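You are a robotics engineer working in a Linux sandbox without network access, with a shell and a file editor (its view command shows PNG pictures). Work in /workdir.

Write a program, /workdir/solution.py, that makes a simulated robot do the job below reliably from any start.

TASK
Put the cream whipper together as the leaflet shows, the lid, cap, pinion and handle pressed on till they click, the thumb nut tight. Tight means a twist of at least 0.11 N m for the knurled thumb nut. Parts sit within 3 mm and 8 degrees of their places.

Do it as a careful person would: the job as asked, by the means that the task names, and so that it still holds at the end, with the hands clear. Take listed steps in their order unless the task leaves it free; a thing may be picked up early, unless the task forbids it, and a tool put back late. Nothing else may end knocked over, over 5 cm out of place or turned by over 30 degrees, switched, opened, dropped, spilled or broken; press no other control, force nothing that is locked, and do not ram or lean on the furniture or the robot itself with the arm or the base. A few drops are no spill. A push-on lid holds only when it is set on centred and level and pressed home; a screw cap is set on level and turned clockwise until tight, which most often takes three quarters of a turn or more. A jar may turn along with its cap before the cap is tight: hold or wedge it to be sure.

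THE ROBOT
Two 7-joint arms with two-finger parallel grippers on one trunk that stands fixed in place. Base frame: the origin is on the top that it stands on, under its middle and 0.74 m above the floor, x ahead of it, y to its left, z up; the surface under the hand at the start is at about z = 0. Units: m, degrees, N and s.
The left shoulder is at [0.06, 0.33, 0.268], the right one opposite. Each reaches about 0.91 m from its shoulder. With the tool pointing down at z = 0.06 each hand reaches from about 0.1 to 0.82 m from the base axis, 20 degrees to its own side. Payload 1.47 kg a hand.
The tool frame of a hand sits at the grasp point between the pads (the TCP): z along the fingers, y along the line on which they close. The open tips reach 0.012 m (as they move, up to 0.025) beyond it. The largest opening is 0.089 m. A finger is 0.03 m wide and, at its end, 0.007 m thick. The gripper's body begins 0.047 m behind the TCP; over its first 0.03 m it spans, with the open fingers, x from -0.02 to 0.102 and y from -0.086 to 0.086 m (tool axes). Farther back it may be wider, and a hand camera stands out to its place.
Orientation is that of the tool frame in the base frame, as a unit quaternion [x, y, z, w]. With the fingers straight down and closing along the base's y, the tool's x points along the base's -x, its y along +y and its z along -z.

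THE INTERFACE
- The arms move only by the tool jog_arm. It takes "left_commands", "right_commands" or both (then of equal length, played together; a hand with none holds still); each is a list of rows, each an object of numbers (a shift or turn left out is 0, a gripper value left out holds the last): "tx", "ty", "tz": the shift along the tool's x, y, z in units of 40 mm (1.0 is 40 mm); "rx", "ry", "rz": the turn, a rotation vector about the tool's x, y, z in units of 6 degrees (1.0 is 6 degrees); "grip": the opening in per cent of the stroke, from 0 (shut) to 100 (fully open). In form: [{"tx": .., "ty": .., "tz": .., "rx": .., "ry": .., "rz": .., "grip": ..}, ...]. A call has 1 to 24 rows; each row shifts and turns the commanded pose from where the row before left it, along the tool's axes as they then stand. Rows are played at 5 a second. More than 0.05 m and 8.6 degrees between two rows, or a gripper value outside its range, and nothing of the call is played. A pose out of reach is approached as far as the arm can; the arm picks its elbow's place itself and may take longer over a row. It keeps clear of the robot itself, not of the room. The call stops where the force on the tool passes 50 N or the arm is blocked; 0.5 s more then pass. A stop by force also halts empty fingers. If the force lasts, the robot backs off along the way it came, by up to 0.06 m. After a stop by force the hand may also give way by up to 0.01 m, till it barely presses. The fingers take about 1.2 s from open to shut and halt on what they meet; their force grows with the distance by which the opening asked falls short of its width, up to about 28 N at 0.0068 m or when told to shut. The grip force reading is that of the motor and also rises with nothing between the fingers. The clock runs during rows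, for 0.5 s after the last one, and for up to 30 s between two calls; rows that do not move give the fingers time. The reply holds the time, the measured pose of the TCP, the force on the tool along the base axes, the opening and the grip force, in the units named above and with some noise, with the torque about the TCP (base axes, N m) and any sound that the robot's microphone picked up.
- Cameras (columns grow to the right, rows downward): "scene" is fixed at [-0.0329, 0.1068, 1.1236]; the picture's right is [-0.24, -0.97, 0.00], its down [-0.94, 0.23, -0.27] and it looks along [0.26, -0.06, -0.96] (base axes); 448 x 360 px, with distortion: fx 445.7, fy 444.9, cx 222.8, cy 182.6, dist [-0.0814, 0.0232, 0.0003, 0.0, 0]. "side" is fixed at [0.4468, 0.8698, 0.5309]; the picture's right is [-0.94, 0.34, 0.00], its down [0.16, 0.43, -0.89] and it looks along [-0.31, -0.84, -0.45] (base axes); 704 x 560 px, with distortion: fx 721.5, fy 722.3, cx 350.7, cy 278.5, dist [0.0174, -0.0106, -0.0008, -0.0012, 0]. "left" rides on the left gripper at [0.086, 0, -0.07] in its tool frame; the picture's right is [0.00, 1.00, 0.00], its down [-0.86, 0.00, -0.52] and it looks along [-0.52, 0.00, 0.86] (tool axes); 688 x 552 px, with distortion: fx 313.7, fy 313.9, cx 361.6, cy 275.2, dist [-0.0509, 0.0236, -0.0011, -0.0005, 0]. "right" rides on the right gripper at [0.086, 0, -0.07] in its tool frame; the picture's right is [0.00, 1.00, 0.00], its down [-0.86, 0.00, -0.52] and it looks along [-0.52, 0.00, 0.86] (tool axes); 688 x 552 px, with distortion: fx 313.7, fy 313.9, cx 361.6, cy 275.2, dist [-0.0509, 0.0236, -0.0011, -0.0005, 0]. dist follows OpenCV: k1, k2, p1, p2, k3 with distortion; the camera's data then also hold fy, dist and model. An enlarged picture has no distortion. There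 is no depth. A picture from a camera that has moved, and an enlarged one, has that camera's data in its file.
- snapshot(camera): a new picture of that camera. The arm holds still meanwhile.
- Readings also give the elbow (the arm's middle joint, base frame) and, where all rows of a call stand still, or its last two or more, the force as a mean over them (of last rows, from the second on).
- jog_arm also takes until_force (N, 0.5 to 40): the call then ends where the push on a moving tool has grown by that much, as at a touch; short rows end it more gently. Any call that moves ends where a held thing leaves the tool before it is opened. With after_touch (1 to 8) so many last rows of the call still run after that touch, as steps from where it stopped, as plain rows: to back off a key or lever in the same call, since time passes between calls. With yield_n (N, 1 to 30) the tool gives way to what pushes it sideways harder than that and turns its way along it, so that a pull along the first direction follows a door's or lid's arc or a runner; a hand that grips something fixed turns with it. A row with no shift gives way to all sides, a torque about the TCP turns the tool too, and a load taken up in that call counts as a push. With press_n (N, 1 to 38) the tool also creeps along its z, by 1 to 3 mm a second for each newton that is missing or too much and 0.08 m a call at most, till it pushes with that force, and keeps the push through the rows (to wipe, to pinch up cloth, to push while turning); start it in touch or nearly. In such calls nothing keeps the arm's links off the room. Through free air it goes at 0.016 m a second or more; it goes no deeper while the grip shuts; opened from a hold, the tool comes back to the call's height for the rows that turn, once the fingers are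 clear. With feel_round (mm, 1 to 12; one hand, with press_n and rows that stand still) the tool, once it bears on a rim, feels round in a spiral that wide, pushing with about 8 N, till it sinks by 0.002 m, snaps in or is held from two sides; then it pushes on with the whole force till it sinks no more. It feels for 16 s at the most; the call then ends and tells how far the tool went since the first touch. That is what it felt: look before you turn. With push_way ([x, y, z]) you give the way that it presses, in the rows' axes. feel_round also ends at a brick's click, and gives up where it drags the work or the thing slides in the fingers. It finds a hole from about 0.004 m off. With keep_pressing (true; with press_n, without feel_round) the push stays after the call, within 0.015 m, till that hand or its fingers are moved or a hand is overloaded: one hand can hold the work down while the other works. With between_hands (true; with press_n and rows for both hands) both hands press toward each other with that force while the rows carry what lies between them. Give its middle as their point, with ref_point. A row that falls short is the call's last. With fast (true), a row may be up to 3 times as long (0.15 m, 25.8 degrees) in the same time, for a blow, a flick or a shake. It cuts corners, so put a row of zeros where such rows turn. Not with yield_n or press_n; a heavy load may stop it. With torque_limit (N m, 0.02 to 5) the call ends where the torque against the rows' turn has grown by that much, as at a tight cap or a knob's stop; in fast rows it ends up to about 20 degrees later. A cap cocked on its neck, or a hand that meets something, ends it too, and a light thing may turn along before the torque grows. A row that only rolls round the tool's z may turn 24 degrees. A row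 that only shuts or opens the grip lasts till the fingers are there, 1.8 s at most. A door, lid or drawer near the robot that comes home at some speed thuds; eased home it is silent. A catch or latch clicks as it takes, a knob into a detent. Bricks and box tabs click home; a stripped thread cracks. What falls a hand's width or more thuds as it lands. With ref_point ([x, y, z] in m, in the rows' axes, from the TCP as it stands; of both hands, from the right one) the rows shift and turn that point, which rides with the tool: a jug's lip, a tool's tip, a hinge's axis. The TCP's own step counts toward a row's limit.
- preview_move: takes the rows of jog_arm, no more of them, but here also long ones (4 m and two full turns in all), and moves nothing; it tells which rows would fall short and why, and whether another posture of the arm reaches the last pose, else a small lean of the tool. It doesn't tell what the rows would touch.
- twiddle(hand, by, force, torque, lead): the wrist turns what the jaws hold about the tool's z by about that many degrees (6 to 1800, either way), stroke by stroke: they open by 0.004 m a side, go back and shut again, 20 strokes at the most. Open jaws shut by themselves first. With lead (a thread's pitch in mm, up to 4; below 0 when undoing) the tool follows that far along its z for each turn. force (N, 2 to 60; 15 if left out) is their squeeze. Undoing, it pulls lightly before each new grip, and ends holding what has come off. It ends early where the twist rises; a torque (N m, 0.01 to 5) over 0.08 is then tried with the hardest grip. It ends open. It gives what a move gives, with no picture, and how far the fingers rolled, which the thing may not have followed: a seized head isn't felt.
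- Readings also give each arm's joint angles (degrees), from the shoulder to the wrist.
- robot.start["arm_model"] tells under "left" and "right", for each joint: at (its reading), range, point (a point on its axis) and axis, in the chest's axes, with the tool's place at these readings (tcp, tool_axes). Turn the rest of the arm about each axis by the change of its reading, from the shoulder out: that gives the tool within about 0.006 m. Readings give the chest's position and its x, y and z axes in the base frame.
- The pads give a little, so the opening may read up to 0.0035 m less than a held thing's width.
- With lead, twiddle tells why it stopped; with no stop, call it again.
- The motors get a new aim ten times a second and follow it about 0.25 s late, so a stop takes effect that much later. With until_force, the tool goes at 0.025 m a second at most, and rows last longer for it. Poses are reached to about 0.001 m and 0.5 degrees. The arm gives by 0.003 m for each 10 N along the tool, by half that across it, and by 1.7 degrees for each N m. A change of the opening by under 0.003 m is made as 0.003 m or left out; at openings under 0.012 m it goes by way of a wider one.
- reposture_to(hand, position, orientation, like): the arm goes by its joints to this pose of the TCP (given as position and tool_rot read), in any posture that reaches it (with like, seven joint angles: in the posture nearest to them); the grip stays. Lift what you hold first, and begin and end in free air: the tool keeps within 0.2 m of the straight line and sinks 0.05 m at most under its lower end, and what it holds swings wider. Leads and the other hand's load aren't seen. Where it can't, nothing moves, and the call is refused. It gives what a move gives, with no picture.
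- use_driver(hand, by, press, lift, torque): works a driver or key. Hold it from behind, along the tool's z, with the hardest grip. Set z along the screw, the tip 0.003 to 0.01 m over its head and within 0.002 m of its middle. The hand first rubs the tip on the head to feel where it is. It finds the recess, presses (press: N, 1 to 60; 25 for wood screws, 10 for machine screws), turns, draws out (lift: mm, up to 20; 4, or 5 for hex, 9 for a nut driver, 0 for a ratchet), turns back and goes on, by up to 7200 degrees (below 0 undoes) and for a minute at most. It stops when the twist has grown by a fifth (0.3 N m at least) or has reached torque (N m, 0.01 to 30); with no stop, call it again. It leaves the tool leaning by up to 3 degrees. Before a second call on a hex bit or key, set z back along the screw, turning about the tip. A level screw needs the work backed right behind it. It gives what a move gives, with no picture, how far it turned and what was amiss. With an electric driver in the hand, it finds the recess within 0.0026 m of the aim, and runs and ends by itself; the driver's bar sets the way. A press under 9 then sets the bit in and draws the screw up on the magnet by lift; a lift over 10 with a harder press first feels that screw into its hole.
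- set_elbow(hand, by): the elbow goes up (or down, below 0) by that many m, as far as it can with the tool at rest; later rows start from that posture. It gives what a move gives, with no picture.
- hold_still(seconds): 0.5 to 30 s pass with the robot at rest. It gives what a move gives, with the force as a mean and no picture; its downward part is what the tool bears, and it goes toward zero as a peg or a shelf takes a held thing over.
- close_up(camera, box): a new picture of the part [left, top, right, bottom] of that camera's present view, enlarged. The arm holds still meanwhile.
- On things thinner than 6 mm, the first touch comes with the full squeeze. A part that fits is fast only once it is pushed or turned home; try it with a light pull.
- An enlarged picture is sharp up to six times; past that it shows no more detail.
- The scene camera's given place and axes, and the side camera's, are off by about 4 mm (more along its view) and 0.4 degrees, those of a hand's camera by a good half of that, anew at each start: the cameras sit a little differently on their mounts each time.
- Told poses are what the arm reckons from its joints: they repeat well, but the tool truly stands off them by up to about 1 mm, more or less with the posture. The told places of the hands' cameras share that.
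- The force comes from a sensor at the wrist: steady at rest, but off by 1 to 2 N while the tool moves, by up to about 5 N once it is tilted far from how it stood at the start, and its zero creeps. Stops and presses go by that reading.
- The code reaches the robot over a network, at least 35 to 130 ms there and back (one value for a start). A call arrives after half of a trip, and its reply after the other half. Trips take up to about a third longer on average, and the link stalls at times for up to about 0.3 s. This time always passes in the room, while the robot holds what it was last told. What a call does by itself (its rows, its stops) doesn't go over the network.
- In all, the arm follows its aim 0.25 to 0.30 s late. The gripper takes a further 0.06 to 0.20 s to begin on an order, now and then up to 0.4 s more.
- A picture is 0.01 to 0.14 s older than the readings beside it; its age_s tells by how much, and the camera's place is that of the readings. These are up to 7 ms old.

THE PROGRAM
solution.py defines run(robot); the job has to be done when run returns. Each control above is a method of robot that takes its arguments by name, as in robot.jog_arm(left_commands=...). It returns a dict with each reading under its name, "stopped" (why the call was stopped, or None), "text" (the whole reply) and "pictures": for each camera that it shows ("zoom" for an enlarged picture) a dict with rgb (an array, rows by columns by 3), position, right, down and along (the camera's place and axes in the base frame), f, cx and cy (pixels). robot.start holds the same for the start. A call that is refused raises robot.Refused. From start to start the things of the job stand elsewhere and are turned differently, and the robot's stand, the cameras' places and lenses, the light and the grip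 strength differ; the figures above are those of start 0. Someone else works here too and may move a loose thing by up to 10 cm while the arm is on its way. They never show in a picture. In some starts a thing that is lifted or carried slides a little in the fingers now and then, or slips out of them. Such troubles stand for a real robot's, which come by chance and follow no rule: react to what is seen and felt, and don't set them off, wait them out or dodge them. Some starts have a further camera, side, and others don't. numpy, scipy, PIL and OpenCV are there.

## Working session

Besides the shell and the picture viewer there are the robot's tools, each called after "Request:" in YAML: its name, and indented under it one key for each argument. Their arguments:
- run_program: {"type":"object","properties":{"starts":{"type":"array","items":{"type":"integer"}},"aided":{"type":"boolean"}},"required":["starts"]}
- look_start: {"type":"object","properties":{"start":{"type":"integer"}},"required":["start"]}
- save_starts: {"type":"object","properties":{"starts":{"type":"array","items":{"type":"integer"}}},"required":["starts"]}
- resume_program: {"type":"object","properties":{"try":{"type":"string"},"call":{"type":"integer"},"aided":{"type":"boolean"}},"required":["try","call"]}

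Start 0 reads:
t: 0.0
left_position: [0.3802, 0.0931, 0.3478]
left_tool_rot: [0.001, 1.0, 0.0, 0.0]
left_wrist_force: [0.0, 0.0, 0.0]
left_ft_torque: [0.0, 0.0, 0.0]
left_grip_width: 0.0889
left_finger_force: 0.1
left_joint angles: [48.4, -15.8, -10.1, 113.3, -2.7, 82.3, -141.0]
left_elbow: [0.0469, 0.3578, 0.564]
right_position: [0.3518, -0.1709, 0.3222]
right_tool_rot: [-0.001, 1.0, -0.001, 0.0]
right_wrist_force: [0.0, 0.0, 0.0]
right_ft_torque: [0.0, 0.0, 0.0]
right_grip_width: 0.0889
right_finger_force: 0.0
right_joint angles: [61.4, -32.3, -24.7, 127.9, -13.1, 82.3, -138.1]
right_elbow: [0.024, -0.443, 0.5409]
chest position: [0.0, 0.0001, 0.268]
chest axes: [[1.0, 0.0, 0.0], [0.0, 1.0, 0.0], [0.0, 0.0, 1.0]]
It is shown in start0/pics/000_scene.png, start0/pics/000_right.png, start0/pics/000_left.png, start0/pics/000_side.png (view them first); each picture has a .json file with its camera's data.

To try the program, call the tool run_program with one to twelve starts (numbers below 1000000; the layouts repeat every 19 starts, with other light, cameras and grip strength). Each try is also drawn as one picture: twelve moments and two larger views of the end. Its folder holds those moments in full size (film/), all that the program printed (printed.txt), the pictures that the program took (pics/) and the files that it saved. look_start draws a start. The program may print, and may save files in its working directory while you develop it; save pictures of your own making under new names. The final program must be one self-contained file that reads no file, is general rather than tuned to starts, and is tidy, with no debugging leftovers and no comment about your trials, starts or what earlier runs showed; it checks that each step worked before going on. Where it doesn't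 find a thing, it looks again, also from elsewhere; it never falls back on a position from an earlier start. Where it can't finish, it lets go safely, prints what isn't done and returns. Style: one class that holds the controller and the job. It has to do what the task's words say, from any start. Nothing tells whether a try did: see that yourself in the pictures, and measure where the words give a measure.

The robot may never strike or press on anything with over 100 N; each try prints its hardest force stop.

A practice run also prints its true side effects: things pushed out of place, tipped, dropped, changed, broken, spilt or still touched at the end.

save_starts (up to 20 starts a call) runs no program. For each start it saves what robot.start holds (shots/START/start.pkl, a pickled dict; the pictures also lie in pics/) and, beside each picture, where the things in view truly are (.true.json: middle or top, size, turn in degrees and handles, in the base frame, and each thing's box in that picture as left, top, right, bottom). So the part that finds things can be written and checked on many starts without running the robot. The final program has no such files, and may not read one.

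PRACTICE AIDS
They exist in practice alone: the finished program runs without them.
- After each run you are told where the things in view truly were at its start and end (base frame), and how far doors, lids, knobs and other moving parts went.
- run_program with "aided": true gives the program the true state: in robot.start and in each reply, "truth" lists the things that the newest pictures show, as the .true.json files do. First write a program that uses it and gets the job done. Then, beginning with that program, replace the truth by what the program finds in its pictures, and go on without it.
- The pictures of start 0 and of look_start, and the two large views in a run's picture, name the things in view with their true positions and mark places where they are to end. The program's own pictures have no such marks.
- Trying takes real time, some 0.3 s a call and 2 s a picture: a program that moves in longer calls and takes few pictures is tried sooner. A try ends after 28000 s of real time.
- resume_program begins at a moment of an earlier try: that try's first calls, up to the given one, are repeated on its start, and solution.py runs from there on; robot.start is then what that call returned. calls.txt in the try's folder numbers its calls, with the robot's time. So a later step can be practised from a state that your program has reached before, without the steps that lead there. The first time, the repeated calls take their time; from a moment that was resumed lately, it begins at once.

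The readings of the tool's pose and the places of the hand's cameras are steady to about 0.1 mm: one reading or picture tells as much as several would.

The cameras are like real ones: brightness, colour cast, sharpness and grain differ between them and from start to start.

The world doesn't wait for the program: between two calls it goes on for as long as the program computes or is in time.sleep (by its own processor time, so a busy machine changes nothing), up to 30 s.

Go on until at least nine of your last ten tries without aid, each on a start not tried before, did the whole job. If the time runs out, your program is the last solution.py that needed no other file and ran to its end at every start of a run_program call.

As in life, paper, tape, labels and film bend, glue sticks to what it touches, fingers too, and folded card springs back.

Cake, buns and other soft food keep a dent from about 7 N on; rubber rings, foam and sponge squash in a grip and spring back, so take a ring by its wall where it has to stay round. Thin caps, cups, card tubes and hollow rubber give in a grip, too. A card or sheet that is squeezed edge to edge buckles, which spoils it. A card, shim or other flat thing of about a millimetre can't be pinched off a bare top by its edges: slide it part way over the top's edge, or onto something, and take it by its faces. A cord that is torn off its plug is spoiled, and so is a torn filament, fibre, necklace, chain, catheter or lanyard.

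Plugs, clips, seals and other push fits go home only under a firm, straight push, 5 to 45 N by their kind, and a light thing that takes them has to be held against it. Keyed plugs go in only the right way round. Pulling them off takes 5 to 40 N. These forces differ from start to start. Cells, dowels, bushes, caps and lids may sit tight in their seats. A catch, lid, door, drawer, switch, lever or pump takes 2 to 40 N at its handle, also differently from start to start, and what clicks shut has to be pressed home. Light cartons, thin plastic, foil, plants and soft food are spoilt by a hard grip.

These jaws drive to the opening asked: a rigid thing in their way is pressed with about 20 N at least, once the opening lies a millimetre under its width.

```bash
cd /workdir; ls -laR . | head -50; cat start0/pics/*.json; nproc; free -g; python3 -c "import cv2, scipy, numpy; print(cv2.__version__, scipy.__version__, numpy.__version__)"; pip list 2>/dev/null
```

```text
.:
total 16
drwxr-xr-x  4 agent agent 4096 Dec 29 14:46 .
drwxr-xr-x 22 root  root  4096 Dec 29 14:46 ..
drwxr-xr-x  2 agent agent 4096 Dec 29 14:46 pics
drwxr-xr-x  3 agent agent 4096 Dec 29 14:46 start0

./pics:
total 8
drwxr-xr-x 2 agent agent 4096 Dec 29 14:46 .
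drwxr-xr-x 4 agent agent 4096 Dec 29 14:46 ..

./start0:
total 12
drwxr-xr-x 3 agent agent 4096 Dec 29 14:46 .
drwxr-xr-x 4 agent agent 4096 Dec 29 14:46 ..
drwxr-xr-x 2 agent agent 4096 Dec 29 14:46 pics

./start0/pics:
total 1708
drwxr-xr-x 2 agent agent   4096 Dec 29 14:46 .
drwxr-xr-x 3 agent agent   4096 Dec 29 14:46 ..
-rw-r--r-- 1 agent agent    275 Jan  1  1970 000_left.json
-rw-r--r-- 1 agent agent 481094 Jan  1  1970 000_left.png
-rw-r--r-- 1 agent agent    276 Jan  1  1970 000_right.json
-rw-r--r-- 1 agent agent 433872 Jan  1  1970 000_right.png
-rw-r--r-- 1 agent agent    275 Jan  1  1970 000_scene.json
-rw-r--r-- 1 agent agent 237903 Jan  1  1970 000_scene.png
-rw-r--r-- 1 agent agent    276 Jan  1  1970 000_side.json
-rw-r--r-- 1 agent agent 563446 Jan  1  1970 000_side.png
{"position": [0.2936, 0.094, 0.4175], "right": [0.0012, 1.0, 0.0002], "down": [0.8567, -0.0011, 0.5157], "along": [0.5157, -0.0005, -0.8567], "f": 313.7, "cx": 361.6, "cy": 275.2, "fy": 313.9, "dist": [-0.0509, 0.0236, -0.0011, -0.0005, 0], "model": "radial", "age_s": 0.019}{"position": [0.2656, -0.1716, 0.3921], "right": [-0.0024, 1.0, -0.0007], "down": [0.8566, 0.0024, 0.5159], "along": [0.5159, 0.0006, -0.8566], "f": 313.7, "cx": 361.6, "cy": 275.2, "fy": 313.9, "dist": [-0.0509, 0.0236, -0.0011, -0.0005, 0], "model": "radial", "age_s": 0.04}{"position": [-0.0329, 0.1068, 1.1236], "right": [-0.2354, -0.9719, 0.0], "down": [-0.9358, 0.2266, -0.2701], "along": [0.2625, -0.0636, -0.9628], "f": 445.7, "cx": 222.8, "cy": 182.6, "fy": 444.9, "dist": [-0.0814, 0.0232, 0.0003, 0.0, 0], "model": "radial", "age_s": 0.119}{"position": [0.4468, 0.8698, 0.5309], "right": [-0.9386, 0.345, 0.0], "down": [0.1568, 0.4266, -0.8907], "along": [-0.3073, -0.836, -0.4545], "f": 721.5, "cx": 350.7, "cy": 278.5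, "fy": 722.3, "dist": [0.0174, -0.0106, -0.0008, -0.0012, 0], "model": "radial", "age_s": 0.078}2
               total        used        free      shared  buff/cache   available
Mem:               3           0           3           0           0           3
Swap:              0           0           0
4.12.0 1.16.1 2.3.5
```

View /workdir/start0/pics/000_scene.png

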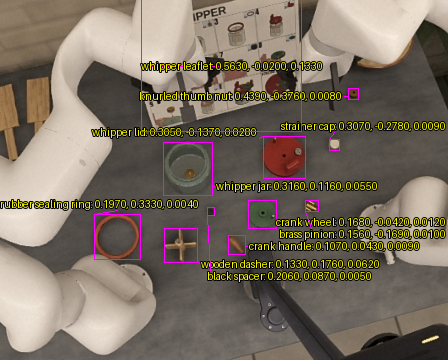

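View /workdir/start0/pics/000_right.png

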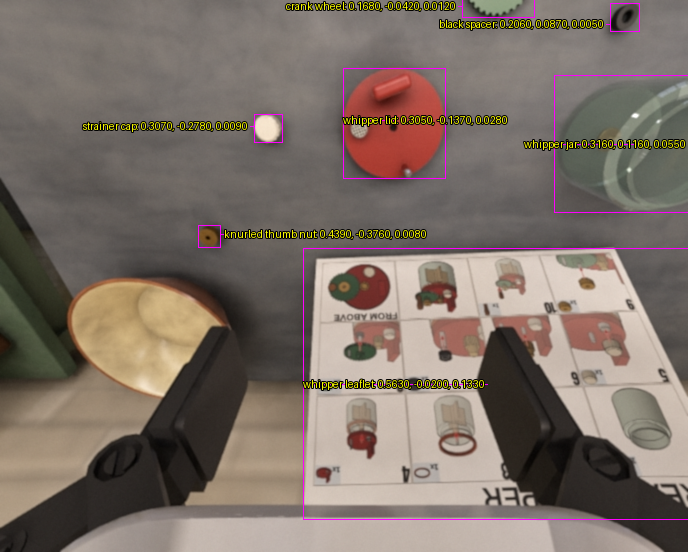

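View /workdir/start0/pics/000_left.png

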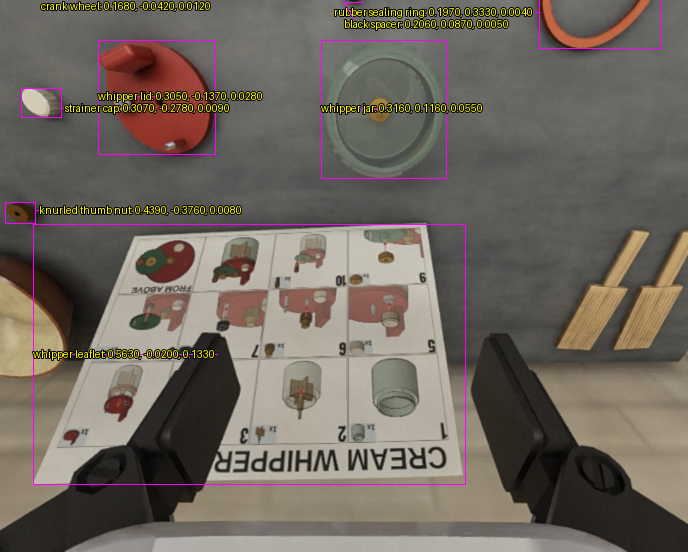

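View /workdir/start0/pics/000_side.png

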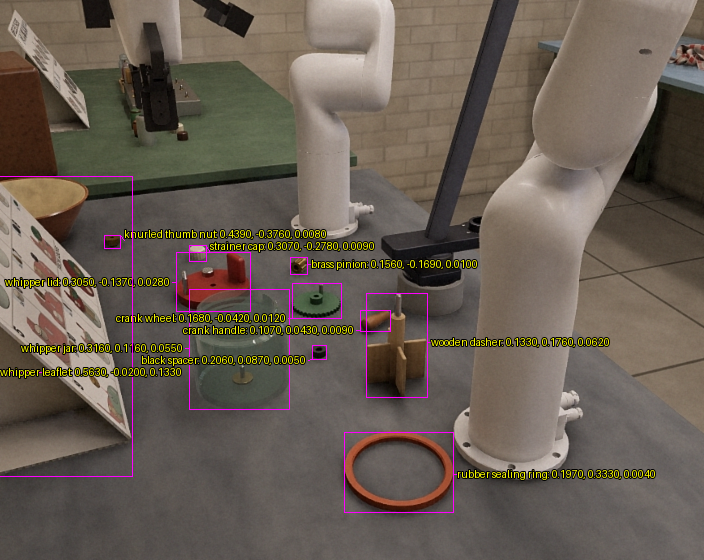

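Request:
save_starts:
  starts: [0,1,2,3,4,5,6,7,8,9,10,11,12,13,14,15,16,17,18]

```text
shots/0: start.pkl, pics/000_scene.true.json, pics/000_right.true.json, pics/000_left.true.json, pics/000_side.true.json
shots/1: start.pkl, pics/000_scene.true.json, pics/000_right.true.json, pics/000_left.true.json, pics/000_side.true.json
shots/2: start.pkl, pics/000_scene.true.json, pics/000_right.true.json, pics/000_left.true.json, pics/000_side.true.json
shots/3: start.pkl, pics/000_scene.true.json, pics/000_right.true.json, pics/000_left.true.json, pics/000_side.true.json
shots/4: start.pkl, pics/000_scene.true.json, pics/000_right.true.json, pics/000_left.true.json, pics/000_side.true.json
shots/5: start.pkl, pics/000_scene.true.json, pics/000_right.true.json, pics/000_left.true.json, pics/000_side.true.json
shots/6: start.pkl, pics/000_scene.true.json, pics/000_right.true.json, pics/000_left.true.json, pics/000_side.true.json
shots/7: start.pkl, pics/000_scene.true.json, pics/000_right.true.json, pics/000_left.true.json, pics/000_side.true.json
shots/8: start.pkl, pics/000_scene.true.json, pics/000_right.true.json, pics/000_left.true.json, pics/000_side.true.json
shots/9: start.pkl, pics/000_scene.true.json, pics/000_right.true.json, pics/000_left.true.json, pics/000_side.true.json
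shots/10: start.pkl, pics/000_scene.true.json, pics/000_right.true.json, pics/000_left.true.json, pics/000_side.true.json
shots/11: start.pkl, pics/000_scene.true.json, pics/000_right.true.json, pics/000_left.true.json, pics/000_side.true.json
shots/12: start.pkl, pics/000_scene.true.json, pics/000_right.true.json, pics/000_left.true.json, pics/000_side.true.json
shots/13: start.pkl, pics/000_scene.true.json, pics/000_right.true.json, pics/000_left.true.json, pics/000_side.true.json
shots/14: start.pkl, pics/000_scene.true.json, pics/000_right.true.json, pics/000_left.true.json, pics/000_side.true.json
shots/15: start.pkl, pics/000_scene.true.json, pics/000_right.true.json, pics/000_left.true.json, pics/000_side.true.json
shots/16: start.pkl, pics/000_scene.true.json, pics/000_right.true.json, pics/000_left.true.json, pics/000_side.true.json
shots/17: start.pkl, pics/000_scene.true.json, pics/000_right.true.json, pics/000_left.true.json, pics/000_side.true.json
shots/18: start.pkl, pics/000_scene.true.json, pics/000_right.true.json, pics/000_left.true.json, pics/000_side.true.json
```

```bash
cd /workdir; ls shots/0 shots/0/pics; cat shots/0/pics/000_scene.true.json; echo; python3 -c "
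import pickle
d=pickle.load(open('shots/0/start.pkl','rb'))
for k,v in d.items():
    if k=='pictures':
        for c,p in v.items(): print(c,{a:(b.shape if a=='rgb' else b) for a,b in p.items()})
    else: print(k,':',v)
"
```

```text
shots/0:
pics
start.pkl

shots/0/pics:
000_left.json
000_left.png
000_left.true.json
000_right.json
000_right.png
000_right.true.json
000_scene.json
000_scene.png
000_scene.true.json
000_side.json
000_side.png
000_side.true.json
{"time_s": 0.0, "things": [{"name": "whipper jar", "centre": [0.316, 0.116, 0.055], "size": [0.116, 0.116, 0.109], "yaw": 81.0, "tilt": 0, "foot_top_z": [0.0, 0.109], "box": [163, 142, 212, 195]}, {"name": "wooden dasher", "centre": [0.133, 0.176, 0.062], "size": [0.076, 0.076, 0.123], "yaw": 81.0, "tilt": 0, "foot_top_z": [0.0, 0.123], "box": [164, 228, 197, 262]}, {"name": "rubber sealing ring", "centre": [0.197, 0.333, 0.004], "size": [0.114, 0.114, 0.008], "yaw": -69.0, "tilt": 0, "foot_top_z": [0.0, 0.008], "box": [94, 214, 140, 259]}, {"name": "black spacer", "centre": [0.206, 0.087, 0.005], "size": [0.019, 0.019, 0.009], "yaw": -172.0, "tilt": 0, "foot_top_z": [0.0, 0.009], "box": [207, 207, 214, 215]}, {"name": "crank wheel", "centre": [0.168, -0.042, 0.012], "size": [0.069, 0.069, 0.024], "yaw": -123.0, "tilt": 0, "foot_top_z": [0.0, 0.024], "box": [248, 200, 276, 228]}, {"name": "whipper lid", "centre": [0.305, -0.137, 0.028], "size": [0.112, 0.112, 0.056], "yaw": 20.0, "tilt": 0, "foot_top_z": [0.0, 0.056], "box": [263, 136, 305, 178]}, {"name": "strainer cap", "centre": [0.307, -0.278, 0.009], "size": [0.027, 0.027, 0.017], "yaw": -74.0, "tilt": 0, "foot_top_z": [0.0, 0.017], "box": [329, 139, 339, 150]}, {"name": "brass pinion", "centre": [0.156, -0.169, 0.01], "size": [0.02, 0.02, 0.028], "yaw": -134.0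, "tilt": 90, "foot_top_z": [0.0, 0.02], "box": [305, 200, 318, 211]}, {"name": "knurled thumb nut", "centre": [0.439, -0.376, 0.008], "size": [0.025, 0.025, 0.016], "yaw": 3.0, "tilt": 0, "foot_top_z": [0.0, 0.016], "box": [348, 88, 358, 99]}, {"name": "crank handle", "centre": [0.107, 0.043, 0.009], "size": [0.02, 0.02, 0.051], "yaw": 142.0, "tilt": 86, "foot_top_z": [-0.004, 0.023], "box": [228, 235, 245, 254]}, {"name": "whipper leaflet", "centre": [0.563, -0.02, 0.133], "size": [0.42, 0.193, 0.265], "yaw": -87.0, "tilt": 0, "foot_top_z": [0.0, 0.265], "box": [141, -4, 301, 131]}]}
stopped : None
text : t: 0.0
left_position: [0.3802, 0.0931, 0.3478]
left_tool_rot: [0.001, 1.0, 0.0, 0.0]
left_wrist_force: [0.0, 0.0, 0.0]
left_ft_torque: [0.0, 0.0, 0.0]
left_grip_width: 0.0889
left_finger_force: 0.1
left_joint angles: [48.4, -15.8, -10.1, 113.3, -2.7, 82.3, -141.0]
left_elbow: [0.0469, 0.3578, 0.564]
right_position: [0.3518, -0.1709, 0.3222]
right_tool_rot: [-0.001, 1.0, -0.001, 0.0]
right_wrist_force: [0.0, 0.0, 0.0]
right_ft_torque: [0.0, 0.0, 0.0]
right_grip_width: 0.0889
right_finger_force: 0.0
right_joint angles: [61.4, -32.3, -24.7, 127.9, -13.1, 82.3, -138.1]
right_elbow: [0.024, -0.443, 0.5409]
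chest position: [0.0, 0.0001, 0.268]
chest axes: [[1.0, 0.0, 0.0], [0.0, 1.0, 0.0], [0.0, 0.0, 1.0]]
t : 0.0
left_position : [0.3802, 0.0931, 0.3478]
left_tool_rot : [0.001, 1.0, 0.0, 0.0]
left_wrist_force : [0.0, 0.0, 0.0]
left_ft_torque : [0.0, 0.0, 0.0]
left_grip_width : 0.0889
left_finger_force : 0.1
left_joint angles : [48.4, -15.8, -10.1, 113.3, -2.7, 82.3, -141.0]
left_elbow : [0.0469, 0.3578, 0.564]
right_position : [0.3518, -0.1709, 0.3222]
right_tool_rot : [-0.001, 1.0, -0.001, 0.0]
right_wrist_force : [0.0, 0.0, 0.0]
right_ft_torque : [0.0, 0.0, 0.0]
right_grip_width : 0.0889
right_finger_force : 0.0
right_joint angles : [61.4, -32.3, -24.7, 127.9, -13.1, 82.3, -138.1]
right_elbow : [0.024, -0.443, 0.5409]
chest position : [0.0, 0.0001, 0.268]
chest axes : [[1.0, 0.0, 0.0], [0.0, 1.0, 0.0], [0.0, 0.0, 1.0]]
scene {'position': array([-0.0329,  0.1068,  1.1236]), 'right': array([-0.2354, -0.9719,  0.    ]), 'down': array([-0.9358,  0.2266, -0.2701]), 'along': array([ 0.2625, -0.0636, -0.9628]), 'f': 445.7, 'cx': 222.8, 'cy': 182.6, 'fy': 444.9, 'dist': array([-0.0814,  0.0232,  0.0003,  0.    ,  0.    ]), 'model': 'radial', 'age_s': 0.119, 'rgb': (360, 448, 3)}
right {'position': array([ 0.2656, -0.1716,  0.3921]), 'right': array([-2.4e-03,  1.0e+00, -7.0e-04]), 'down': array([0.8566, 0.0024, 0.5159]), 'along': array([ 5.159e-01,  6.000e-04, -8.566e-01]), 'f': 313.7, 'cx': 361.6, 'cy': 275.2, 'fy': 313.9, 'dist': array([-0.0509,  0.0236, -0.0011, -0.0005,  0.    ]), 'model': 'radial', 'age_s': 0.04, 'rgb': (552, 688, 3)}
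left {'position': array([0.2936, 0.094 , 0.4175]), 'right': array([1.2e-03, 1.0e+00, 2.0e-04]), 'down': array([ 0.8567, -0.0011,  0.5157]), 'along': array([ 5.157e-01, -5.000e-04, -8.567e-01]), 'f': 313.7, 'cx': 361.6, 'cy': 275.2, 'fy': 313.9, 'dist': array([-0.0509,  0.0236, -0.0011, -0.0005,  0.    ]), 'model': 'radial', 'age_s': 0.019, 'rgb': (552, 688, 3)}
side {'position': array([0.4468, 0.8698, 0.5309]), 'right': array([-0.9386,  0.345 ,  0.    ]), 'down': array([ 0.1568,  0.4266, -0.8907]), 'along': array([-0.3073, -0.836 , -0.4545]), 'f': 721.5, 'cx': 350.7, 'cy': 278.5, 'fy': 722.3, 'dist': array([ 0.0174, -0.0106, -0.0008, -0.0012,  0.    ]), 'model': 'radial', 'age_s': 0.078, 'rgb': (560, 704, 3)}
arm_model : {'left': {'at': [48.36, -15.75, -10.07, 113.28, -2.72, 82.26, -141.04], 'range': [[-175.0, 175.0], [-116.0, 118.0], [-175.0, 175.0], [-3.0, 181.0], [-175.0, 175.0], [-95.0, 178.0], [-175.0, 175.0]], 'point': [[0.06, 0.33, 0.0], [0.06, 0.33, 0.0], [0.0071, 0.3895, 0.282], [0.0471, 0.3584, 0.2961], [0.3211, 0.141, 0.3266], [0.3211, 0.141, 0.3266], [0.3801, 0.0931, 0.2296]], 'axis': [[0.0, 0.0, -1.0], [0.7474, 0.6644, 0.0], [0.1804, -0.2029, -0.9624], [0.6241, 0.7799, -0.0475], [-0.7697, 0.624, 0.1348], [0.6298, 0.7768, -0.0004], [0.0003, 0.0002, 1.0]], 'slides': [False, False, False, False, False, False, False], 'tcp': [0.3801, 0.093, 0.0798], 'tool_axes': [[-1.0, 0.0013, 0.0003], [0.0013, 1.0, -0.0002], [-0.0003, -0.0002, -1.0]]}, 'right': {'at': [61.45, -32.3, -24.72, 127.88, -13.05, 82.25, -138.12], 'range': [[-175.0, 175.0], [-116.0, 118.0], [-175.0, 175.0], [-3.0, 181.0], [-175.0, 175.0], [-95.0, 178.0], [-175.0, 175.0]], 'point': [[0.06, -0.33, 0.0], [0.06, -0.33, 0.0], [-0.0148, -0.4675, 0.2477], [0.0237, -0.4426, 0.2732], [0.2953, -0.2217, 0.3014],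 [0.2953, -0.2217, 0.3014], [0.3517, -0.171, 0.2044]], 'axis': [[0.0, 0.0, 1.0], [-0.8784, 0.4779, 0.0], [-0.2554, -0.4693, 0.8453], [-0.629, 0.7446, 0.2234], [0.7364, 0.6628, -0.1359], [-0.669, 0.7432, -0.0003], [-0.0006, -0.001, -1.0]], 'slides': [False, False, False, False, False, False, False], 'tcp': [0.3516, -0.1711, 0.0546], 'tool_axes': [[-1.0, -0.002, 0.0006], [-0.002, 1.0, -0.001], [-0.0006, -0.001, -1.0]]}}
```

```bash
cd /workdir; cat > tab.py <<'E'
import json,glob,collections
for s in range(19):
    T={}
    for f in glob.glob(f'shots/{s}/pics/*.true.json'):
        for t in json.load(open(f))['things']: T[t['name']]=t
    print('start',s, sorted(x.split('_')[-1] for x in glob.glob(f'shots/{s}/pics/*.png')))
    for n in sorted(T):
        t=T[n]; print('   %-22s'%n,t['centre'],t['size'],t['yaw'],t['tilt'],t['foot_top_z'],{k:v for k,v in t.items() if k not in('name','centre','size','yaw','tilt','foot_top_z','box')} or '')
E
python3 tab.py
```

```text
start 0 ['left.png', 'right.png', 'scene.png', 'side.png']
   black spacer           [0.206, 0.087, 0.005] [0.019, 0.019, 0.009] -172.0 0 [0.0, 0.009] 
   brass pinion           [0.156, -0.169, 0.01] [0.02, 0.02, 0.028] -134.0 90 [0.0, 0.02] 
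   crank handle           [0.107, 0.043, 0.009] [0.02, 0.02, 0.051] 142.0 86 [-0.004, 0.023] 
   crank wheel            [0.168, -0.042, 0.012] [0.069, 0.069, 0.024] -123.0 0 [0.0, 0.024] 
   knurled thumb nut      [0.439, -0.376, 0.008] [0.025, 0.025, 0.016] 3.0 0 [0.0, 0.016] 
   rubber sealing ring    [0.197, 0.333, 0.004] [0.114, 0.114, 0.008] -69.0 0 [0.0, 0.008] 
   strainer cap           [0.307, -0.278, 0.009] [0.027, 0.027, 0.017] -74.0 0 [0.0, 0.017] 
   whipper jar            [0.316, 0.116, 0.055] [0.116, 0.116, 0.109] 81.0 0 [0.0, 0.109] 
   whipper leaflet        [0.563, -0.02, 0.133] [0.42, 0.193, 0.265] -87.0 0 [0.0, 0.265] 
   whipper lid            [0.305, -0.137, 0.028] [0.112, 0.112, 0.056] 20.0 0 [0.0, 0.056] 
   wooden dasher          [0.133, 0.176, 0.062] [0.076, 0.076, 0.123] 81.0 0 [0.0, 0.123] 
start 1 ['left.png', 'right.png', 'scene.png', 'side.png']
   black spacer           [0.154, 0.082, 0.005] [0.019, 0.019, 0.009] 160.0 0 [0.0, 0.009] 
   brass pinion           [0.348, 0.24, 0.01] [0.02, 0.02, 0.028] -156.0 90 [0.0, 0.02] 
   crank handle           [0.083, 0.101, 0.009] [0.02, 0.02, 0.051] 124.0 86 [-0.004, 0.023] 
   crank wheel            [0.123, -0.014, 0.012] [0.069, 0.069, 0.024] -84.0 0 [0.0, 0.024] 
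   knurled thumb nut      [0.454, 0.009, 0.008] [0.025, 0.025, 0.016] 91.0 0 [0.0, 0.016] 
   rubber sealing ring    [0.271, 0.428, 0.004] [0.114, 0.114, 0.008] 175.0 0 [0.0, 0.008] 
   strainer cap           [0.458, -0.112, 0.009] [0.027, 0.027, 0.017] -171.0 0 [0.0, 0.017] 
   whipper jar            [0.296, 0.096, 0.055] [0.116, 0.116, 0.109] 125.0 0 [0.0, 0.109] 
   whipper leaflet        [0.608, 0.083, 0.133] [0.42, 0.193, 0.265] -93.0 0 [0.0, 0.265] 
   whipper lid            [0.308, -0.087, 0.028] [0.112, 0.112, 0.056] -165.0 0 [0.0, 0.056] 
   wooden dasher          [0.221, 0.271, 0.062] [0.076, 0.076, 0.123] -87.0 0 [0.0, 0.123] 
start 2 ['left.png', 'right.png', 'scene.png', 'side.png']
   black spacer           [0.339, 0.03, 0.005] [0.019, 0.019, 0.009] -170.0 0 [0.0, 0.009] 
   brass pinion           [0.087, 0.427, 0.01] [0.02, 0.02, 0.028] 97.0 90 [0.0, 0.02] 
   crank handle           [0.204, 0.229, 0.009] [0.02, 0.02, 0.051] -177.0 86 [-0.003, 0.021] 
   crank wheel            [0.195, -0.239, 0.012] [0.069, 0.069, 0.024] 166.0 0 [0.0, 0.024] 
   knurled thumb nut      [0.168, 0.151, 0.008] [0.025, 0.025, 0.016] 111.0 0 [0.0, 0.016] 
   rubber sealing ring    [0.27, 0.519, 0.004] [0.114, 0.114, 0.008] 100.0 0 [0.0, 0.008] 
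   strainer cap           [0.118, -0.074, 0.009] [0.027, 0.027, 0.017] 126.0 0 [0.0, 0.017] 
   whipper jar            [0.033, 0.16, 0.055] [0.116, 0.116, 0.109] 58.0 0 [0.0, 0.109] 
   whipper leaflet        [0.512, 0.164, 0.133] [0.42, 0.193, 0.265] -91.0 0 [0.0, 0.265] 
   whipper lid            [0.292, 0.125, 0.028] [0.112, 0.112, 0.056] -6.0 0 [0.0, 0.056] 
   wooden dasher          [0.223, 0.346, 0.062] [0.076, 0.076, 0.123] 103.0 0 [0.0, 0.123] 
start 3 ['left.png', 'right.png', 'scene.png', 'side.png']
   black spacer           [0.275, -0.053, 0.005] [0.019, 0.019, 0.009] -165.0 0 [0.0, 0.009] 
   brass pinion           [0.4, 0.017, 0.01] [0.02, 0.02, 0.028] 72.0 90 [0.0, 0.02] 
   crank handle           [0.198, 0.238, 0.009] [0.02, 0.02, 0.051] 117.0 86 [-0.003, 0.021] 
   crank wheel            [0.483, -0.37, 0.012] [0.069, 0.069, 0.024] 14.0 0 [0.0, 0.024] 
   knurled thumb nut      [0.47, -0.056, 0.008] [0.025, 0.025, 0.016] -47.0 0 [0.0, 0.016] 
   rubber sealing ring    [0.464, 0.404, 0.004] [0.114, 0.114, 0.008] -83.0 0 [0.0, 0.008] 
   strainer cap           [0.338, -0.399, 0.009] [0.027, 0.027, 0.017] 8.0 0 [0.0, 0.017] 
   whipper jar            [0.205, 0.067, 0.055] [0.116, 0.116, 0.109] -144.0 0 [0.0, 0.109] 
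   whipper leaflet        [0.663, -0.037, 0.133] [0.42, 0.193, 0.265] -84.0 0 [0.0, 0.265] 
   whipper lid            [0.321, -0.21, 0.028] [0.112, 0.112, 0.056] -6.0 0 [0.0, 0.056] 
   wooden dasher          [0.38, 0.193, 0.062] [0.076, 0.076, 0.123] -57.0 0 [0.0, 0.123] 
start 4 ['left.png', 'right.png', 'scene.png', 'side.png']
   black spacer           [0.214, 0.029, 0.005] [0.019, 0.019, 0.009] 105.0 0 [0.0, 0.009] 
   brass pinion           [0.149, 0.069, 0.01] [0.02, 0.02, 0.028] -133.0 90 [0.0, 0.02] 
   crank handle           [0.265, 0.154, 0.009] [0.02, 0.02, 0.051] 133.0 86 [-0.003, 0.021] 
   crank wheel            [0.279, -0.278, 0.012] [0.069, 0.069, 0.024] 28.0 0 [0.0, 0.024] 
   knurled thumb nut      [0.202, -0.034, 0.008] [0.025, 0.025, 0.016] 1.0 0 [0.0, 0.016] 
   rubber sealing ring    [0.377, 0.481, 0.004] [0.114, 0.114, 0.008] 126.0 0 [0.0, 0.008] 
   strainer cap           [0.394, -0.005, 0.009] [0.027, 0.027, 0.017] 122.0 0 [0.0, 0.017] 
   whipper jar            [0.386, 0.112, 0.055] [0.116, 0.116, 0.109] 115.0 0 [0.0, 0.109] 
   whipper leaflet        [0.631, 0.18, 0.133] [0.42, 0.193, 0.265] -97.0 0 [0.0, 0.265] 
   whipper lid            [0.38, -0.156, 0.028] [0.112, 0.112, 0.056] -3.0 0 [0.0, 0.056] 
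   wooden dasher          [0.344, 0.308, 0.062] [0.076, 0.076, 0.123] -82.0 0 [0.0, 0.123] 
start 5 ['left.png', 'right.png', 'scene.png', 'side.png']
   black spacer           [0.408, -0.014, 0.005] [0.019, 0.019, 0.009] 130.0 0 [0.0, 0.009] 
   brass pinion           [0.185, 0.062, 0.01] [0.02, 0.02, 0.028] -144.0 90 [0.0, 0.02] 
   crank handle           [0.271, 0.083, 0.009] [0.02, 0.02, 0.051] -29.0 86 [-0.003, 0.021] 
   crank wheel            [0.182, -0.241, 0.012] [0.069, 0.069, 0.024] 130.0 0 [0.0, 0.024] 
   knurled thumb nut      [0.345, 0.0, 0.008] [0.025, 0.025, 0.016] -128.0 0 [0.0, 0.016] 
   rubber sealing ring    [0.376, 0.424, 0.004] [0.114, 0.114, 0.008] 66.0 0 [0.0, 0.008] 
   strainer cap           [0.388, -0.418, 0.009] [0.027, 0.027, 0.017] -97.0 0 [0.0, 0.017] 
   whipper jar            [0.408, 0.105, 0.055] [0.116, 0.116, 0.109] 89.0 0 [0.0, 0.109] 
   whipper leaflet        [0.663, 0.041, 0.133] [0.42, 0.193, 0.265] -105.0 0 [0.0, 0.265] 
   whipper lid            [0.401, -0.249, 0.028] [0.112, 0.112, 0.056] -133.0 0 [0.0, 0.056] 
   wooden dasher          [0.388, 0.243, 0.062] [0.076, 0.076, 0.123] 53.0 0 [0.0, 0.123] 
start 6 ['left.png', 'right.png', 'scene.png', 'side.png']
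   black spacer           [0.259, 0.196, 0.005] [0.019, 0.019, 0.009] 165.0 0 [0.0, 0.009] 
   brass pinion           [0.481, 0.35, 0.01] [0.02, 0.02, 0.028] -159.0 90 [0.0, 0.02] 
   crank handle           [0.159, 0.114, 0.009] [0.02, 0.02, 0.051] -168.0 86 [-0.004, 0.023] 
   crank wheel            [0.223, -0.409, 0.012] [0.069, 0.069, 0.024] 125.0 0 [0.0, 0.024] 
   cream pancheon         [0.632, -0.46, 0.04] [0.232, 0.226, 0.079] -90.0 0 [0.0, 0.079] 
   knurled thumb nut      [0.24, -0.165, 0.008] [0.025, 0.025, 0.016] 168.0 0 [0.0, 0.016] 
   rubber sealing ring    [0.21, 0.47, 0.004] [0.114, 0.114, 0.008] -44.0 0 [0.0, 0.008] 
   strainer cap           [0.222, -0.279, 0.009] [0.027, 0.027, 0.017] -55.0 0 [0.0, 0.017] 
   whipper jar            [0.363, -0.069, 0.055] [0.116, 0.116, 0.109] -165.0 0 [0.0, 0.109] 
   whipper leaflet        [0.58, -0.043, 0.133] [0.42, 0.193, 0.265] -84.0 0 [0.0, 0.265] 
   whipper lid            [0.181, -0.011, 0.028] [0.112, 0.112, 0.056] 162.0 0 [0.0, 0.056] 
   wooden dasher          [0.35, 0.146, 0.062] [0.076, 0.076, 0.123] -98.0 0 [0.0, 0.123] 
start 7 ['left.png', 'right.png', 'scene.png', 'side.png']
   black spacer           [0.458, 0.008, 0.005] [0.019, 0.019, 0.009] -3.0 0 [0.0, 0.009] 
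   brass pinion           [0.257, 0.298, 0.01] [0.02, 0.02, 0.028] -14.0 90 [0.0, 0.02] 
   crank handle           [0.379, 0.516, 0.009] [0.02, 0.02, 0.051] 16.0 86 [-0.003, 0.021] 
   crank wheel            [0.3, -0.333, 0.012] [0.069, 0.069, 0.024] -108.0 0 [0.0, 0.024] 
   knurled thumb nut      [0.228, -0.218, 0.008] [0.025, 0.025, 0.016] -37.0 0 [0.0, 0.016] 
   rubber sealing ring    [0.439, 0.369, 0.004] [0.114, 0.114, 0.008] -76.0 0 [0.0, 0.008] 
   strainer cap           [0.398, -0.116, 0.009] [0.027, 0.027, 0.017] 158.0 0 [0.0, 0.017] 
   whipper jar            [0.238, 0.138, 0.055] [0.116, 0.116, 0.109] 66.0 0 [0.0, 0.109] 
   whipper leaflet        [0.673, 0.252, 0.133] [0.42, 0.193, 0.265] -100.0 0 [0.0, 0.265] 
   whipper lid            [0.287, -0.096, 0.028] [0.112, 0.112, 0.056] 93.0 0 [0.0, 0.056] 
   wooden dasher          [0.415, 0.139, 0.062] [0.076, 0.076, 0.123] 79.0 0 [0.0, 0.123] 
start 8 ['left.png', 'right.png', 'scene.png', 'side.png']
   black spacer           [0.492, -0.295, 0.005] [0.019, 0.019, 0.009] -62.0 0 [0.0, 0.009] 
   brass pinion           [0.225, 0.259, 0.01] [0.02, 0.02, 0.028] 97.0 90 [0.0, 0.02] 
   crank handle           [0.247, 0.155, 0.009] [0.02, 0.02, 0.051] 133.0 86 [-0.004, 0.023] 
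   crank wheel            [0.367, -0.367, 0.012] [0.069, 0.069, 0.024] 160.0 0 [0.0, 0.024] 
   knurled thumb nut      [0.208, -0.186, 0.008] [0.025, 0.025, 0.016] 2.0 0 [0.0, 0.016] 
   rubber sealing ring    [0.45, 0.383, 0.004] [0.114, 0.114, 0.008] -99.0 0 [0.0, 0.008] 
   strainer cap           [0.485, -0.028, 0.009] [0.027, 0.027, 0.017] 151.0 0 [0.0, 0.017] 
   whipper jar            [0.284, -0.006, 0.055] [0.116, 0.116, 0.109] -44.0 0 [0.0, 0.109] 
   whipper leaflet        [0.66, 0.184, 0.133] [0.42, 0.193, 0.265] -93.0 0 [0.0, 0.265] 
   whipper lid            [0.333, -0.195, 0.028] [0.112, 0.112, 0.056] -14.0 0 [0.0, 0.056] 
   wooden dasher          [0.398, 0.198, 0.062] [0.076, 0.076, 0.123] -161.0 0 [0.0, 0.123] 
start 9 ['left.png', 'right.png', 'scene.png', 'side.png']
   black spacer           [0.449, -0.089, 0.005] [0.019, 0.019, 0.009] -61.0 0 [0.0, 0.009] 
   brass pinion           [0.276, 0.058, 0.01] [0.02, 0.02, 0.028] -35.0 90 [0.0, 0.02] 
   crank handle           [0.476, 0.009, 0.009] [0.02, 0.02, 0.051] 5.0 86 [-0.003, 0.021] 
   crank wheel            [0.23, -0.412, 0.012] [0.069, 0.069, 0.024] 66.0 0 [0.0, 0.024] 
   knurled thumb nut      [0.355, -0.37, 0.008] [0.025, 0.025, 0.016] 175.0 0 [0.0, 0.016] 
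   rubber sealing ring    [0.274, 0.218, 0.004] [0.114, 0.114, 0.008] 129.0 0 [0.0, 0.008] 
   strainer cap           [0.387, -0.446, 0.009] [0.027, 0.027, 0.017] 111.0 0 [0.0, 0.017] 
   whipper jar            [0.334, -0.041, 0.055] [0.116, 0.116, 0.109] -6.0 0 [0.0, 0.109] 
   whipper leaflet        [0.647, -0.045, 0.133] [0.42, 0.193, 0.265] -86.0 0 [0.0, 0.265] 
   whipper lid            [0.336, -0.233, 0.028] [0.112, 0.112, 0.056] -35.0 0 [0.0, 0.056] 
   wooden dasher          [0.123, 0.202, 0.062] [0.076, 0.076, 0.123] 166.0 0 [0.0, 0.123] 
start 10 ['left.png', 'right.png', 'scene.png', 'side.png']
   black spacer           [0.115, -0.153, 0.005] [0.019, 0.019, 0.009] -93.0 0 [0.0, 0.009] 
   brass pinion           [0.446, 0.176, 0.01] [0.02, 0.02, 0.028] -48.0 90 [0.0, 0.02] 
   crank handle           [0.444, 0.013, 0.009] [0.02, 0.02, 0.051] 18.0 86 [-0.003, 0.021] 
   crank wheel            [0.194, -0.43, 0.012] [0.069, 0.069, 0.024] 130.0 0 [0.0, 0.024] 
   cream pancheon         [0.682, -0.56, 0.04] [0.232, 0.226, 0.079] -90.0 0 [0.0, 0.079] 
   knurled thumb nut      [0.416, -0.147, 0.008] [0.025, 0.025, 0.016] -30.0 0 [0.0, 0.016] 
   rubber sealing ring    [0.266, 0.381, 0.004] [0.114, 0.114, 0.008] -70.0 0 [0.0, 0.008] 
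   strainer cap           [0.478, -0.19, 0.009] [0.027, 0.027, 0.017] 60.0 0 [0.0, 0.017] 
   whipper jar            [0.293, -0.103, 0.055] [0.116, 0.116, 0.109] -54.0 0 [0.0, 0.109] 
   whipper leaflet        [0.671, -0.034, 0.133] [0.42, 0.193, 0.265] -92.0 0 [0.0, 0.265] 
   whipper lid            [0.467, -0.374, 0.028] [0.112, 0.112, 0.056] 140.0 0 [0.0, 0.056] 
   wooden dasher          [0.357, 0.071, 0.062] [0.076, 0.076, 0.123] 87.0 0 [0.0, 0.123] 
start 11 ['left.png', 'right.png', 'scene.png', 'side.png']
   black spacer           [0.369, 0.085, 0.005] [0.019, 0.019, 0.009] -170.0 0 [0.0, 0.009] 
   brass pinion           [0.095, -0.121, 0.01] [0.02, 0.02, 0.028] 34.0 90 [0.0, 0.02] 
   crank handle           [0.402, -0.032, 0.009] [0.02, 0.02, 0.051] -105.0 86 [-0.004, 0.023] 
   crank wheel            [0.408, -0.354, 0.012] [0.069, 0.069, 0.024] 144.0 0 [0.0, 0.024] 
   knurled thumb nut      [0.235, -0.178, 0.008] [0.025, 0.025, 0.016] -82.0 0 [0.0, 0.016] 
   rubber sealing ring    [0.227, 0.322, 0.004] [0.114, 0.114, 0.008] 72.0 0 [0.0, 0.008] 
   strainer cap           [0.281, -0.282, 0.009] [0.027, 0.027, 0.017] 177.0 0 [0.0, 0.017] 
   whipper jar            [0.127, 0.057, 0.055] [0.116, 0.116, 0.109] 170.0 0 [0.0, 0.109] 
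   whipper leaflet        [0.625, -0.114, 0.133] [0.42, 0.193, 0.265] -90.0 0 [0.0, 0.265] 
   whipper lid            [0.38, -0.192, 0.028] [0.112, 0.112, 0.056] -13.0 0 [0.0, 0.056] 
   wooden dasher          [0.302, 0.174, 0.062] [0.076, 0.076, 0.123] -94.0 0 [0.0, 0.123] 
start 12 ['left.png', 'right.png', 'scene.png', 'side.png']
   black spacer           [0.207, -0.105, 0.005] [0.019, 0.019, 0.009] -81.0 0 [0.0, 0.009] 
   brass pinion           [0.371, 0.146, 0.01] [0.02, 0.02, 0.028] 103.0 90 [0.0, 0.02] 
   crank handle           [0.425, 0.221, 0.009] [0.02, 0.02, 0.051] -142.0 86 [-0.003, 0.021] 
   crank wheel            [0.243, -0.391, 0.012] [0.069, 0.069, 0.024] -129.0 0 [0.0, 0.024] 
   knurled thumb nut      [0.443, -0.284, 0.008] [0.025, 0.025, 0.016] 180.0 0 [0.0, 0.016] 
   rubber sealing ring    [0.441, 0.337, 0.004] [0.114, 0.114, 0.008] 167.0 0 [0.0, 0.008] 
   strainer cap           [0.385, -0.184, 0.009] [0.027, 0.027, 0.017] -77.0 0 [0.0, 0.017] 
   whipper jar            [0.396, -0.001, 0.055] [0.116, 0.116, 0.109] 157.0 0 [0.0, 0.109] 
   whipper leaflet        [0.599, -0.071, 0.133] [0.42, 0.193, 0.265] -93.0 0 [0.0, 0.265] 
   whipper lid            [0.438, -0.47, 0.028] [0.112, 0.112, 0.056] 94.0 0 [0.0, 0.056] 
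   wooden dasher          [0.143, 0.054, 0.062] [0.076, 0.076, 0.123] 75.0 0 [0.0, 0.123] 
start 13 ['left.png', 'right.png', 'scene.png', 'side.png']
   black spacer           [0.421, 0.018, 0.005] [0.019, 0.019, 0.009] 18.0 0 [0.0, 0.009] 
   brass pinion           [0.312, 0.094, 0.01] [0.02, 0.02, 0.028] 141.0 90 [0.0, 0.02] 
   crank handle           [0.236, 0.115, 0.009] [0.02, 0.02, 0.051] 33.0 86 [-0.003, 0.021] 
   crank wheel            [0.256, -0.454, 0.012] [0.069, 0.069, 0.024] -152.0 0 [0.0, 0.024] 
   knurled thumb nut      [0.39, -0.365, 0.008] [0.025, 0.025, 0.016] -112.0 0 [0.0, 0.016] 
   rubber sealing ring    [0.344, 0.402, 0.004] [0.114, 0.114, 0.008] 111.0 0 [0.0, 0.008] 
   strainer cap           [0.39, -0.156, 0.009] [0.027, 0.027, 0.017] 37.0 0 [0.0, 0.017] 
   whipper jar            [0.184, -0.095, 0.055] [0.116, 0.116, 0.109] 29.0 0 [0.0, 0.109] 
   whipper leaflet        [0.668, -0.079, 0.133] [0.42, 0.193, 0.265] -73.0 0 [0.0, 0.265] 
   whipper lid            [0.394, -0.263, 0.028] [0.112, 0.112, 0.056] 10.0 0 [0.0, 0.056] 
   wooden dasher          [0.424, 0.165, 0.062] [0.076, 0.076, 0.123] 171.0 0 [0.0, 0.123] 
start 14 ['left.png', 'right.png', 'scene.png', 'side.png']
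   black spacer           [0.258, -0.001, 0.005] [0.019, 0.019, 0.009] 101.0 0 [0.0, 0.009] 
   brass pinion           [0.229, 0.062, 0.01] [0.02, 0.02, 0.028] -78.0 90 [0.0, 0.02] 
   crank handle           [0.451, 0.113, 0.009] [0.02, 0.02, 0.051] 61.0 86 [-0.003, 0.021] 
   crank wheel            [0.303, -0.423, 0.012] [0.069, 0.069, 0.024] -85.0 0 [0.0, 0.024] 
   knurled thumb nut      [0.145, 0.042, 0.008] [0.025, 0.025, 0.016] -35.0 0 [0.0, 0.016] 
   rubber sealing ring    [0.241, 0.343, 0.004] [0.114, 0.114, 0.008] 108.0 0 [0.0, 0.008] 
   strainer cap           [0.463, -0.306, 0.009] [0.027, 0.027, 0.017] -135.0 0 [0.0, 0.017] 
   whipper jar            [0.42, -0.049, 0.055] [0.116, 0.116, 0.109] -79.0 0 [0.0, 0.109] 
   whipper leaflet        [0.686, -0.014, 0.133] [0.42, 0.193, 0.265] -92.0 0 [0.0, 0.265] 
   whipper lid            [0.349, -0.216, 0.028] [0.112, 0.112, 0.056] -9.0 0 [0.0, 0.056] 
   wooden dasher          [0.508, 0.267, 0.062] [0.076, 0.076, 0.123] 59.0 0 [0.0, 0.123] 
start 15 ['left.png', 'right.png', 'scene.png', 'side.png']
   black spacer           [0.309, -0.371, 0.005] [0.019, 0.019, 0.009] -11.0 0 [0.0, 0.009] 
   brass pinion           [0.233, -0.026, 0.01] [0.02, 0.02, 0.028] 109.0 90 [0.0, 0.02] 
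   crank handle           [0.19, 0.077, 0.009] [0.02, 0.02, 0.051] -63.0 86 [-0.003, 0.021] 
   crank wheel            [0.193, -0.241, 0.012] [0.069, 0.069, 0.024] -129.0 0 [0.0, 0.024] 
   knurled thumb nut      [0.252, 0.085, 0.008] [0.025, 0.025, 0.016] -18.0 0 [0.0, 0.016] 
   rubber sealing ring    [0.362, 0.34, 0.004] [0.114, 0.114, 0.008] 57.0 0 [0.0, 0.008] 
   strainer cap           [0.237, -0.089, 0.009] [0.027, 0.027, 0.017] 155.0 0 [0.0, 0.017] 
   whipper jar            [0.363, -0.058, 0.055] [0.116, 0.116, 0.109] 164.0 0 [0.0, 0.109] 
   whipper leaflet        [0.621, -0.018, 0.133] [0.42, 0.193, 0.265] -87.0 0 [0.0, 0.265] 
   whipper lid            [0.348, -0.24, 0.028] [0.112, 0.112, 0.056] -94.0 0 [0.0, 0.056] 
   wooden dasher          [0.089, 0.127, 0.062] [0.076, 0.076, 0.123] -136.0 0 [0.0, 0.123] 
start 16 ['left.png', 'right.png', 'scene.png', 'side.png']
   black spacer           [0.397, -0.046, 0.005] [0.019, 0.019, 0.009] 88.0 0 [0.0, 0.009] 
   brass pinion           [0.184, 0.157, 0.01] [0.02, 0.02, 0.028] -87.0 90 [0.0, 0.02] 
   crank handle           [0.273, 0.045, 0.009] [0.02, 0.02, 0.051] -17.0 86 [-0.003, 0.021] 
   crank wheel            [0.118, -0.161, 0.012] [0.069, 0.069, 0.024] 44.0 0 [0.0, 0.024] 
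   cream pancheon         [0.682, -0.41, 0.04] [0.232, 0.226, 0.079] -90.0 0 [0.0, 0.079] 
   knurled thumb nut      [0.358, -0.343, 0.008] [0.025, 0.025, 0.016] 11.0 0 [0.0, 0.016] 
   rubber sealing ring    [0.377, 0.48, 0.004] [0.114, 0.114, 0.008] -129.0 0 [0.0, 0.008] 
   strainer cap           [0.299, -0.063, 0.009] [0.027, 0.027, 0.017] -174.0 0 [0.0, 0.017] 
   whipper jar            [0.135, 0.048, 0.055] [0.116, 0.116, 0.109] -18.0 0 [0.0, 0.109] 
   whipper leaflet        [0.687, 0.098, 0.133] [0.42, 0.193, 0.265] -82.0 0 [0.0, 0.265] 
   whipper lid            [0.393, -0.201, 0.028] [0.112, 0.112, 0.056] -155.0 0 [0.0, 0.056] 
   wooden dasher          [0.45, 0.206, 0.062] [0.076, 0.076, 0.123] -40.0 0 [0.0, 0.123] 
start 17 ['left.png', 'right.png', 'scene.png', 'side.png']
   black spacer           [0.3, -0.327, 0.005] [0.019, 0.019, 0.009] -80.0 0 [0.0, 0.009] 
   brass pinion           [0.37, 0.281, 0.01] [0.02, 0.02, 0.028] 55.0 90 [0.0, 0.02] 
   crank handle           [0.224, 0.274, 0.009] [0.02, 0.02, 0.051] 43.0 86 [-0.003, 0.021] 
   crank wheel            [0.433, -0.404, 0.012] [0.069, 0.069, 0.024] 104.0 0 [0.0, 0.024] 
   cream pancheon         [0.632, -0.51, 0.04] [0.232, 0.226, 0.079] -90.0 0 [0.0, 0.079] 
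   knurled thumb nut      [0.085, -0.036, 0.008] [0.025, 0.025, 0.016] -149.0 0 [0.0, 0.016] 
   rubber sealing ring    [0.35, 0.449, 0.004] [0.114, 0.114, 0.008] -148.0 0 [0.0, 0.008] 
   strainer cap           [0.241, -0.424, 0.009] [0.027, 0.027, 0.017] -45.0 0 [0.0, 0.017] 
   whipper jar            [0.212, 0.094, 0.055] [0.116, 0.116, 0.109] -136.0 0 [0.0, 0.109] 
   whipper leaflet        [0.584, -0.009, 0.133] [0.42, 0.193, 0.265] -90.0 0 [0.0, 0.265] 
   whipper lid            [0.304, -0.137, 0.028] [0.112, 0.112, 0.056] -128.0 0 [0.0, 0.056] 
   wooden dasher          [0.381, 0.166, 0.062] [0.076, 0.076, 0.123] 153.0 0 [0.0, 0.123] 
start 18 ['left.png', 'right.png', 'scene.png', 'side.png']
   black spacer           [0.482, 0.214, 0.005] [0.019, 0.019, 0.009] -125.0 0 [0.0, 0.009] 
   brass pinion           [0.104, 0.183, 0.01] [0.02, 0.02, 0.028] -11.0 90 [0.0, 0.02] 
   crank handle           [0.243, 0.535, 0.009] [0.02, 0.02, 0.051] 130.0 86 [-0.003, 0.021] 
   crank wheel            [0.18, -0.289, 0.012] [0.069, 0.069, 0.024] -180.0 0 [0.0, 0.024] 
   knurled thumb nut      [0.155, -0.045, 0.008] [0.025, 0.025, 0.016] 153.0 0 [0.0, 0.016] 
   rubber sealing ring    [0.324, 0.412, 0.004] [0.114, 0.114, 0.008] -159.0 0 [0.0, 0.008] 
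   strainer cap           [0.473, 0.081, 0.009] [0.027, 0.027, 0.017] -89.0 0 [0.0, 0.017] 
   whipper jar            [0.313, 0.062, 0.055] [0.116, 0.116, 0.109] -1.0 0 [0.0, 0.109] 
   whipper leaflet        [0.642, 0.224, 0.133] [0.42, 0.193, 0.265] -91.0 0 [0.0, 0.265] 
   whipper lid            [0.455, -0.05, 0.028] [0.112, 0.112, 0.056] 8.0 0 [0.0, 0.056] 
   wooden dasher          [0.241, 0.198, 0.062] [0.076, 0.076, 0.123] -131.0 0 [0.0, 0.123] 
```

```bash
cd /workdir; mkdir -p v; python3 -c "
import cv2,numpy as np
ims=[cv2.imread(f'shots/{s}/pics/000_scene.png') for s in range(19)]
print([i.shape for i in ims])
ims.append(ims[0]*0)
cv2.imwrite('v/scenesA.png',np.vstack([np.hstack(ims[i*4:i*4+4]) for i in range(3)]))
cv2.imwrite('v/scenesB.png',np.vstack([np.hstack(ims[i*4:i*4+4]) for i in range(3,5)]))
"
```

```text
[(360, 448, 3), (360, 448, 3), (360, 448, 3), (360, 448, 3), (360, 448, 3), (360, 448, 3), (360, 448, 3), (360, 448, 3), (360, 448, 3), (360, 448, 3), (360, 448, 3), (360, 448, 3), (360, 448, 3), (360, 448, 3), (360, 448, 3), (360, 448, 3), (360, 448, 3), (360, 448, 3), (360, 448, 3)]
```

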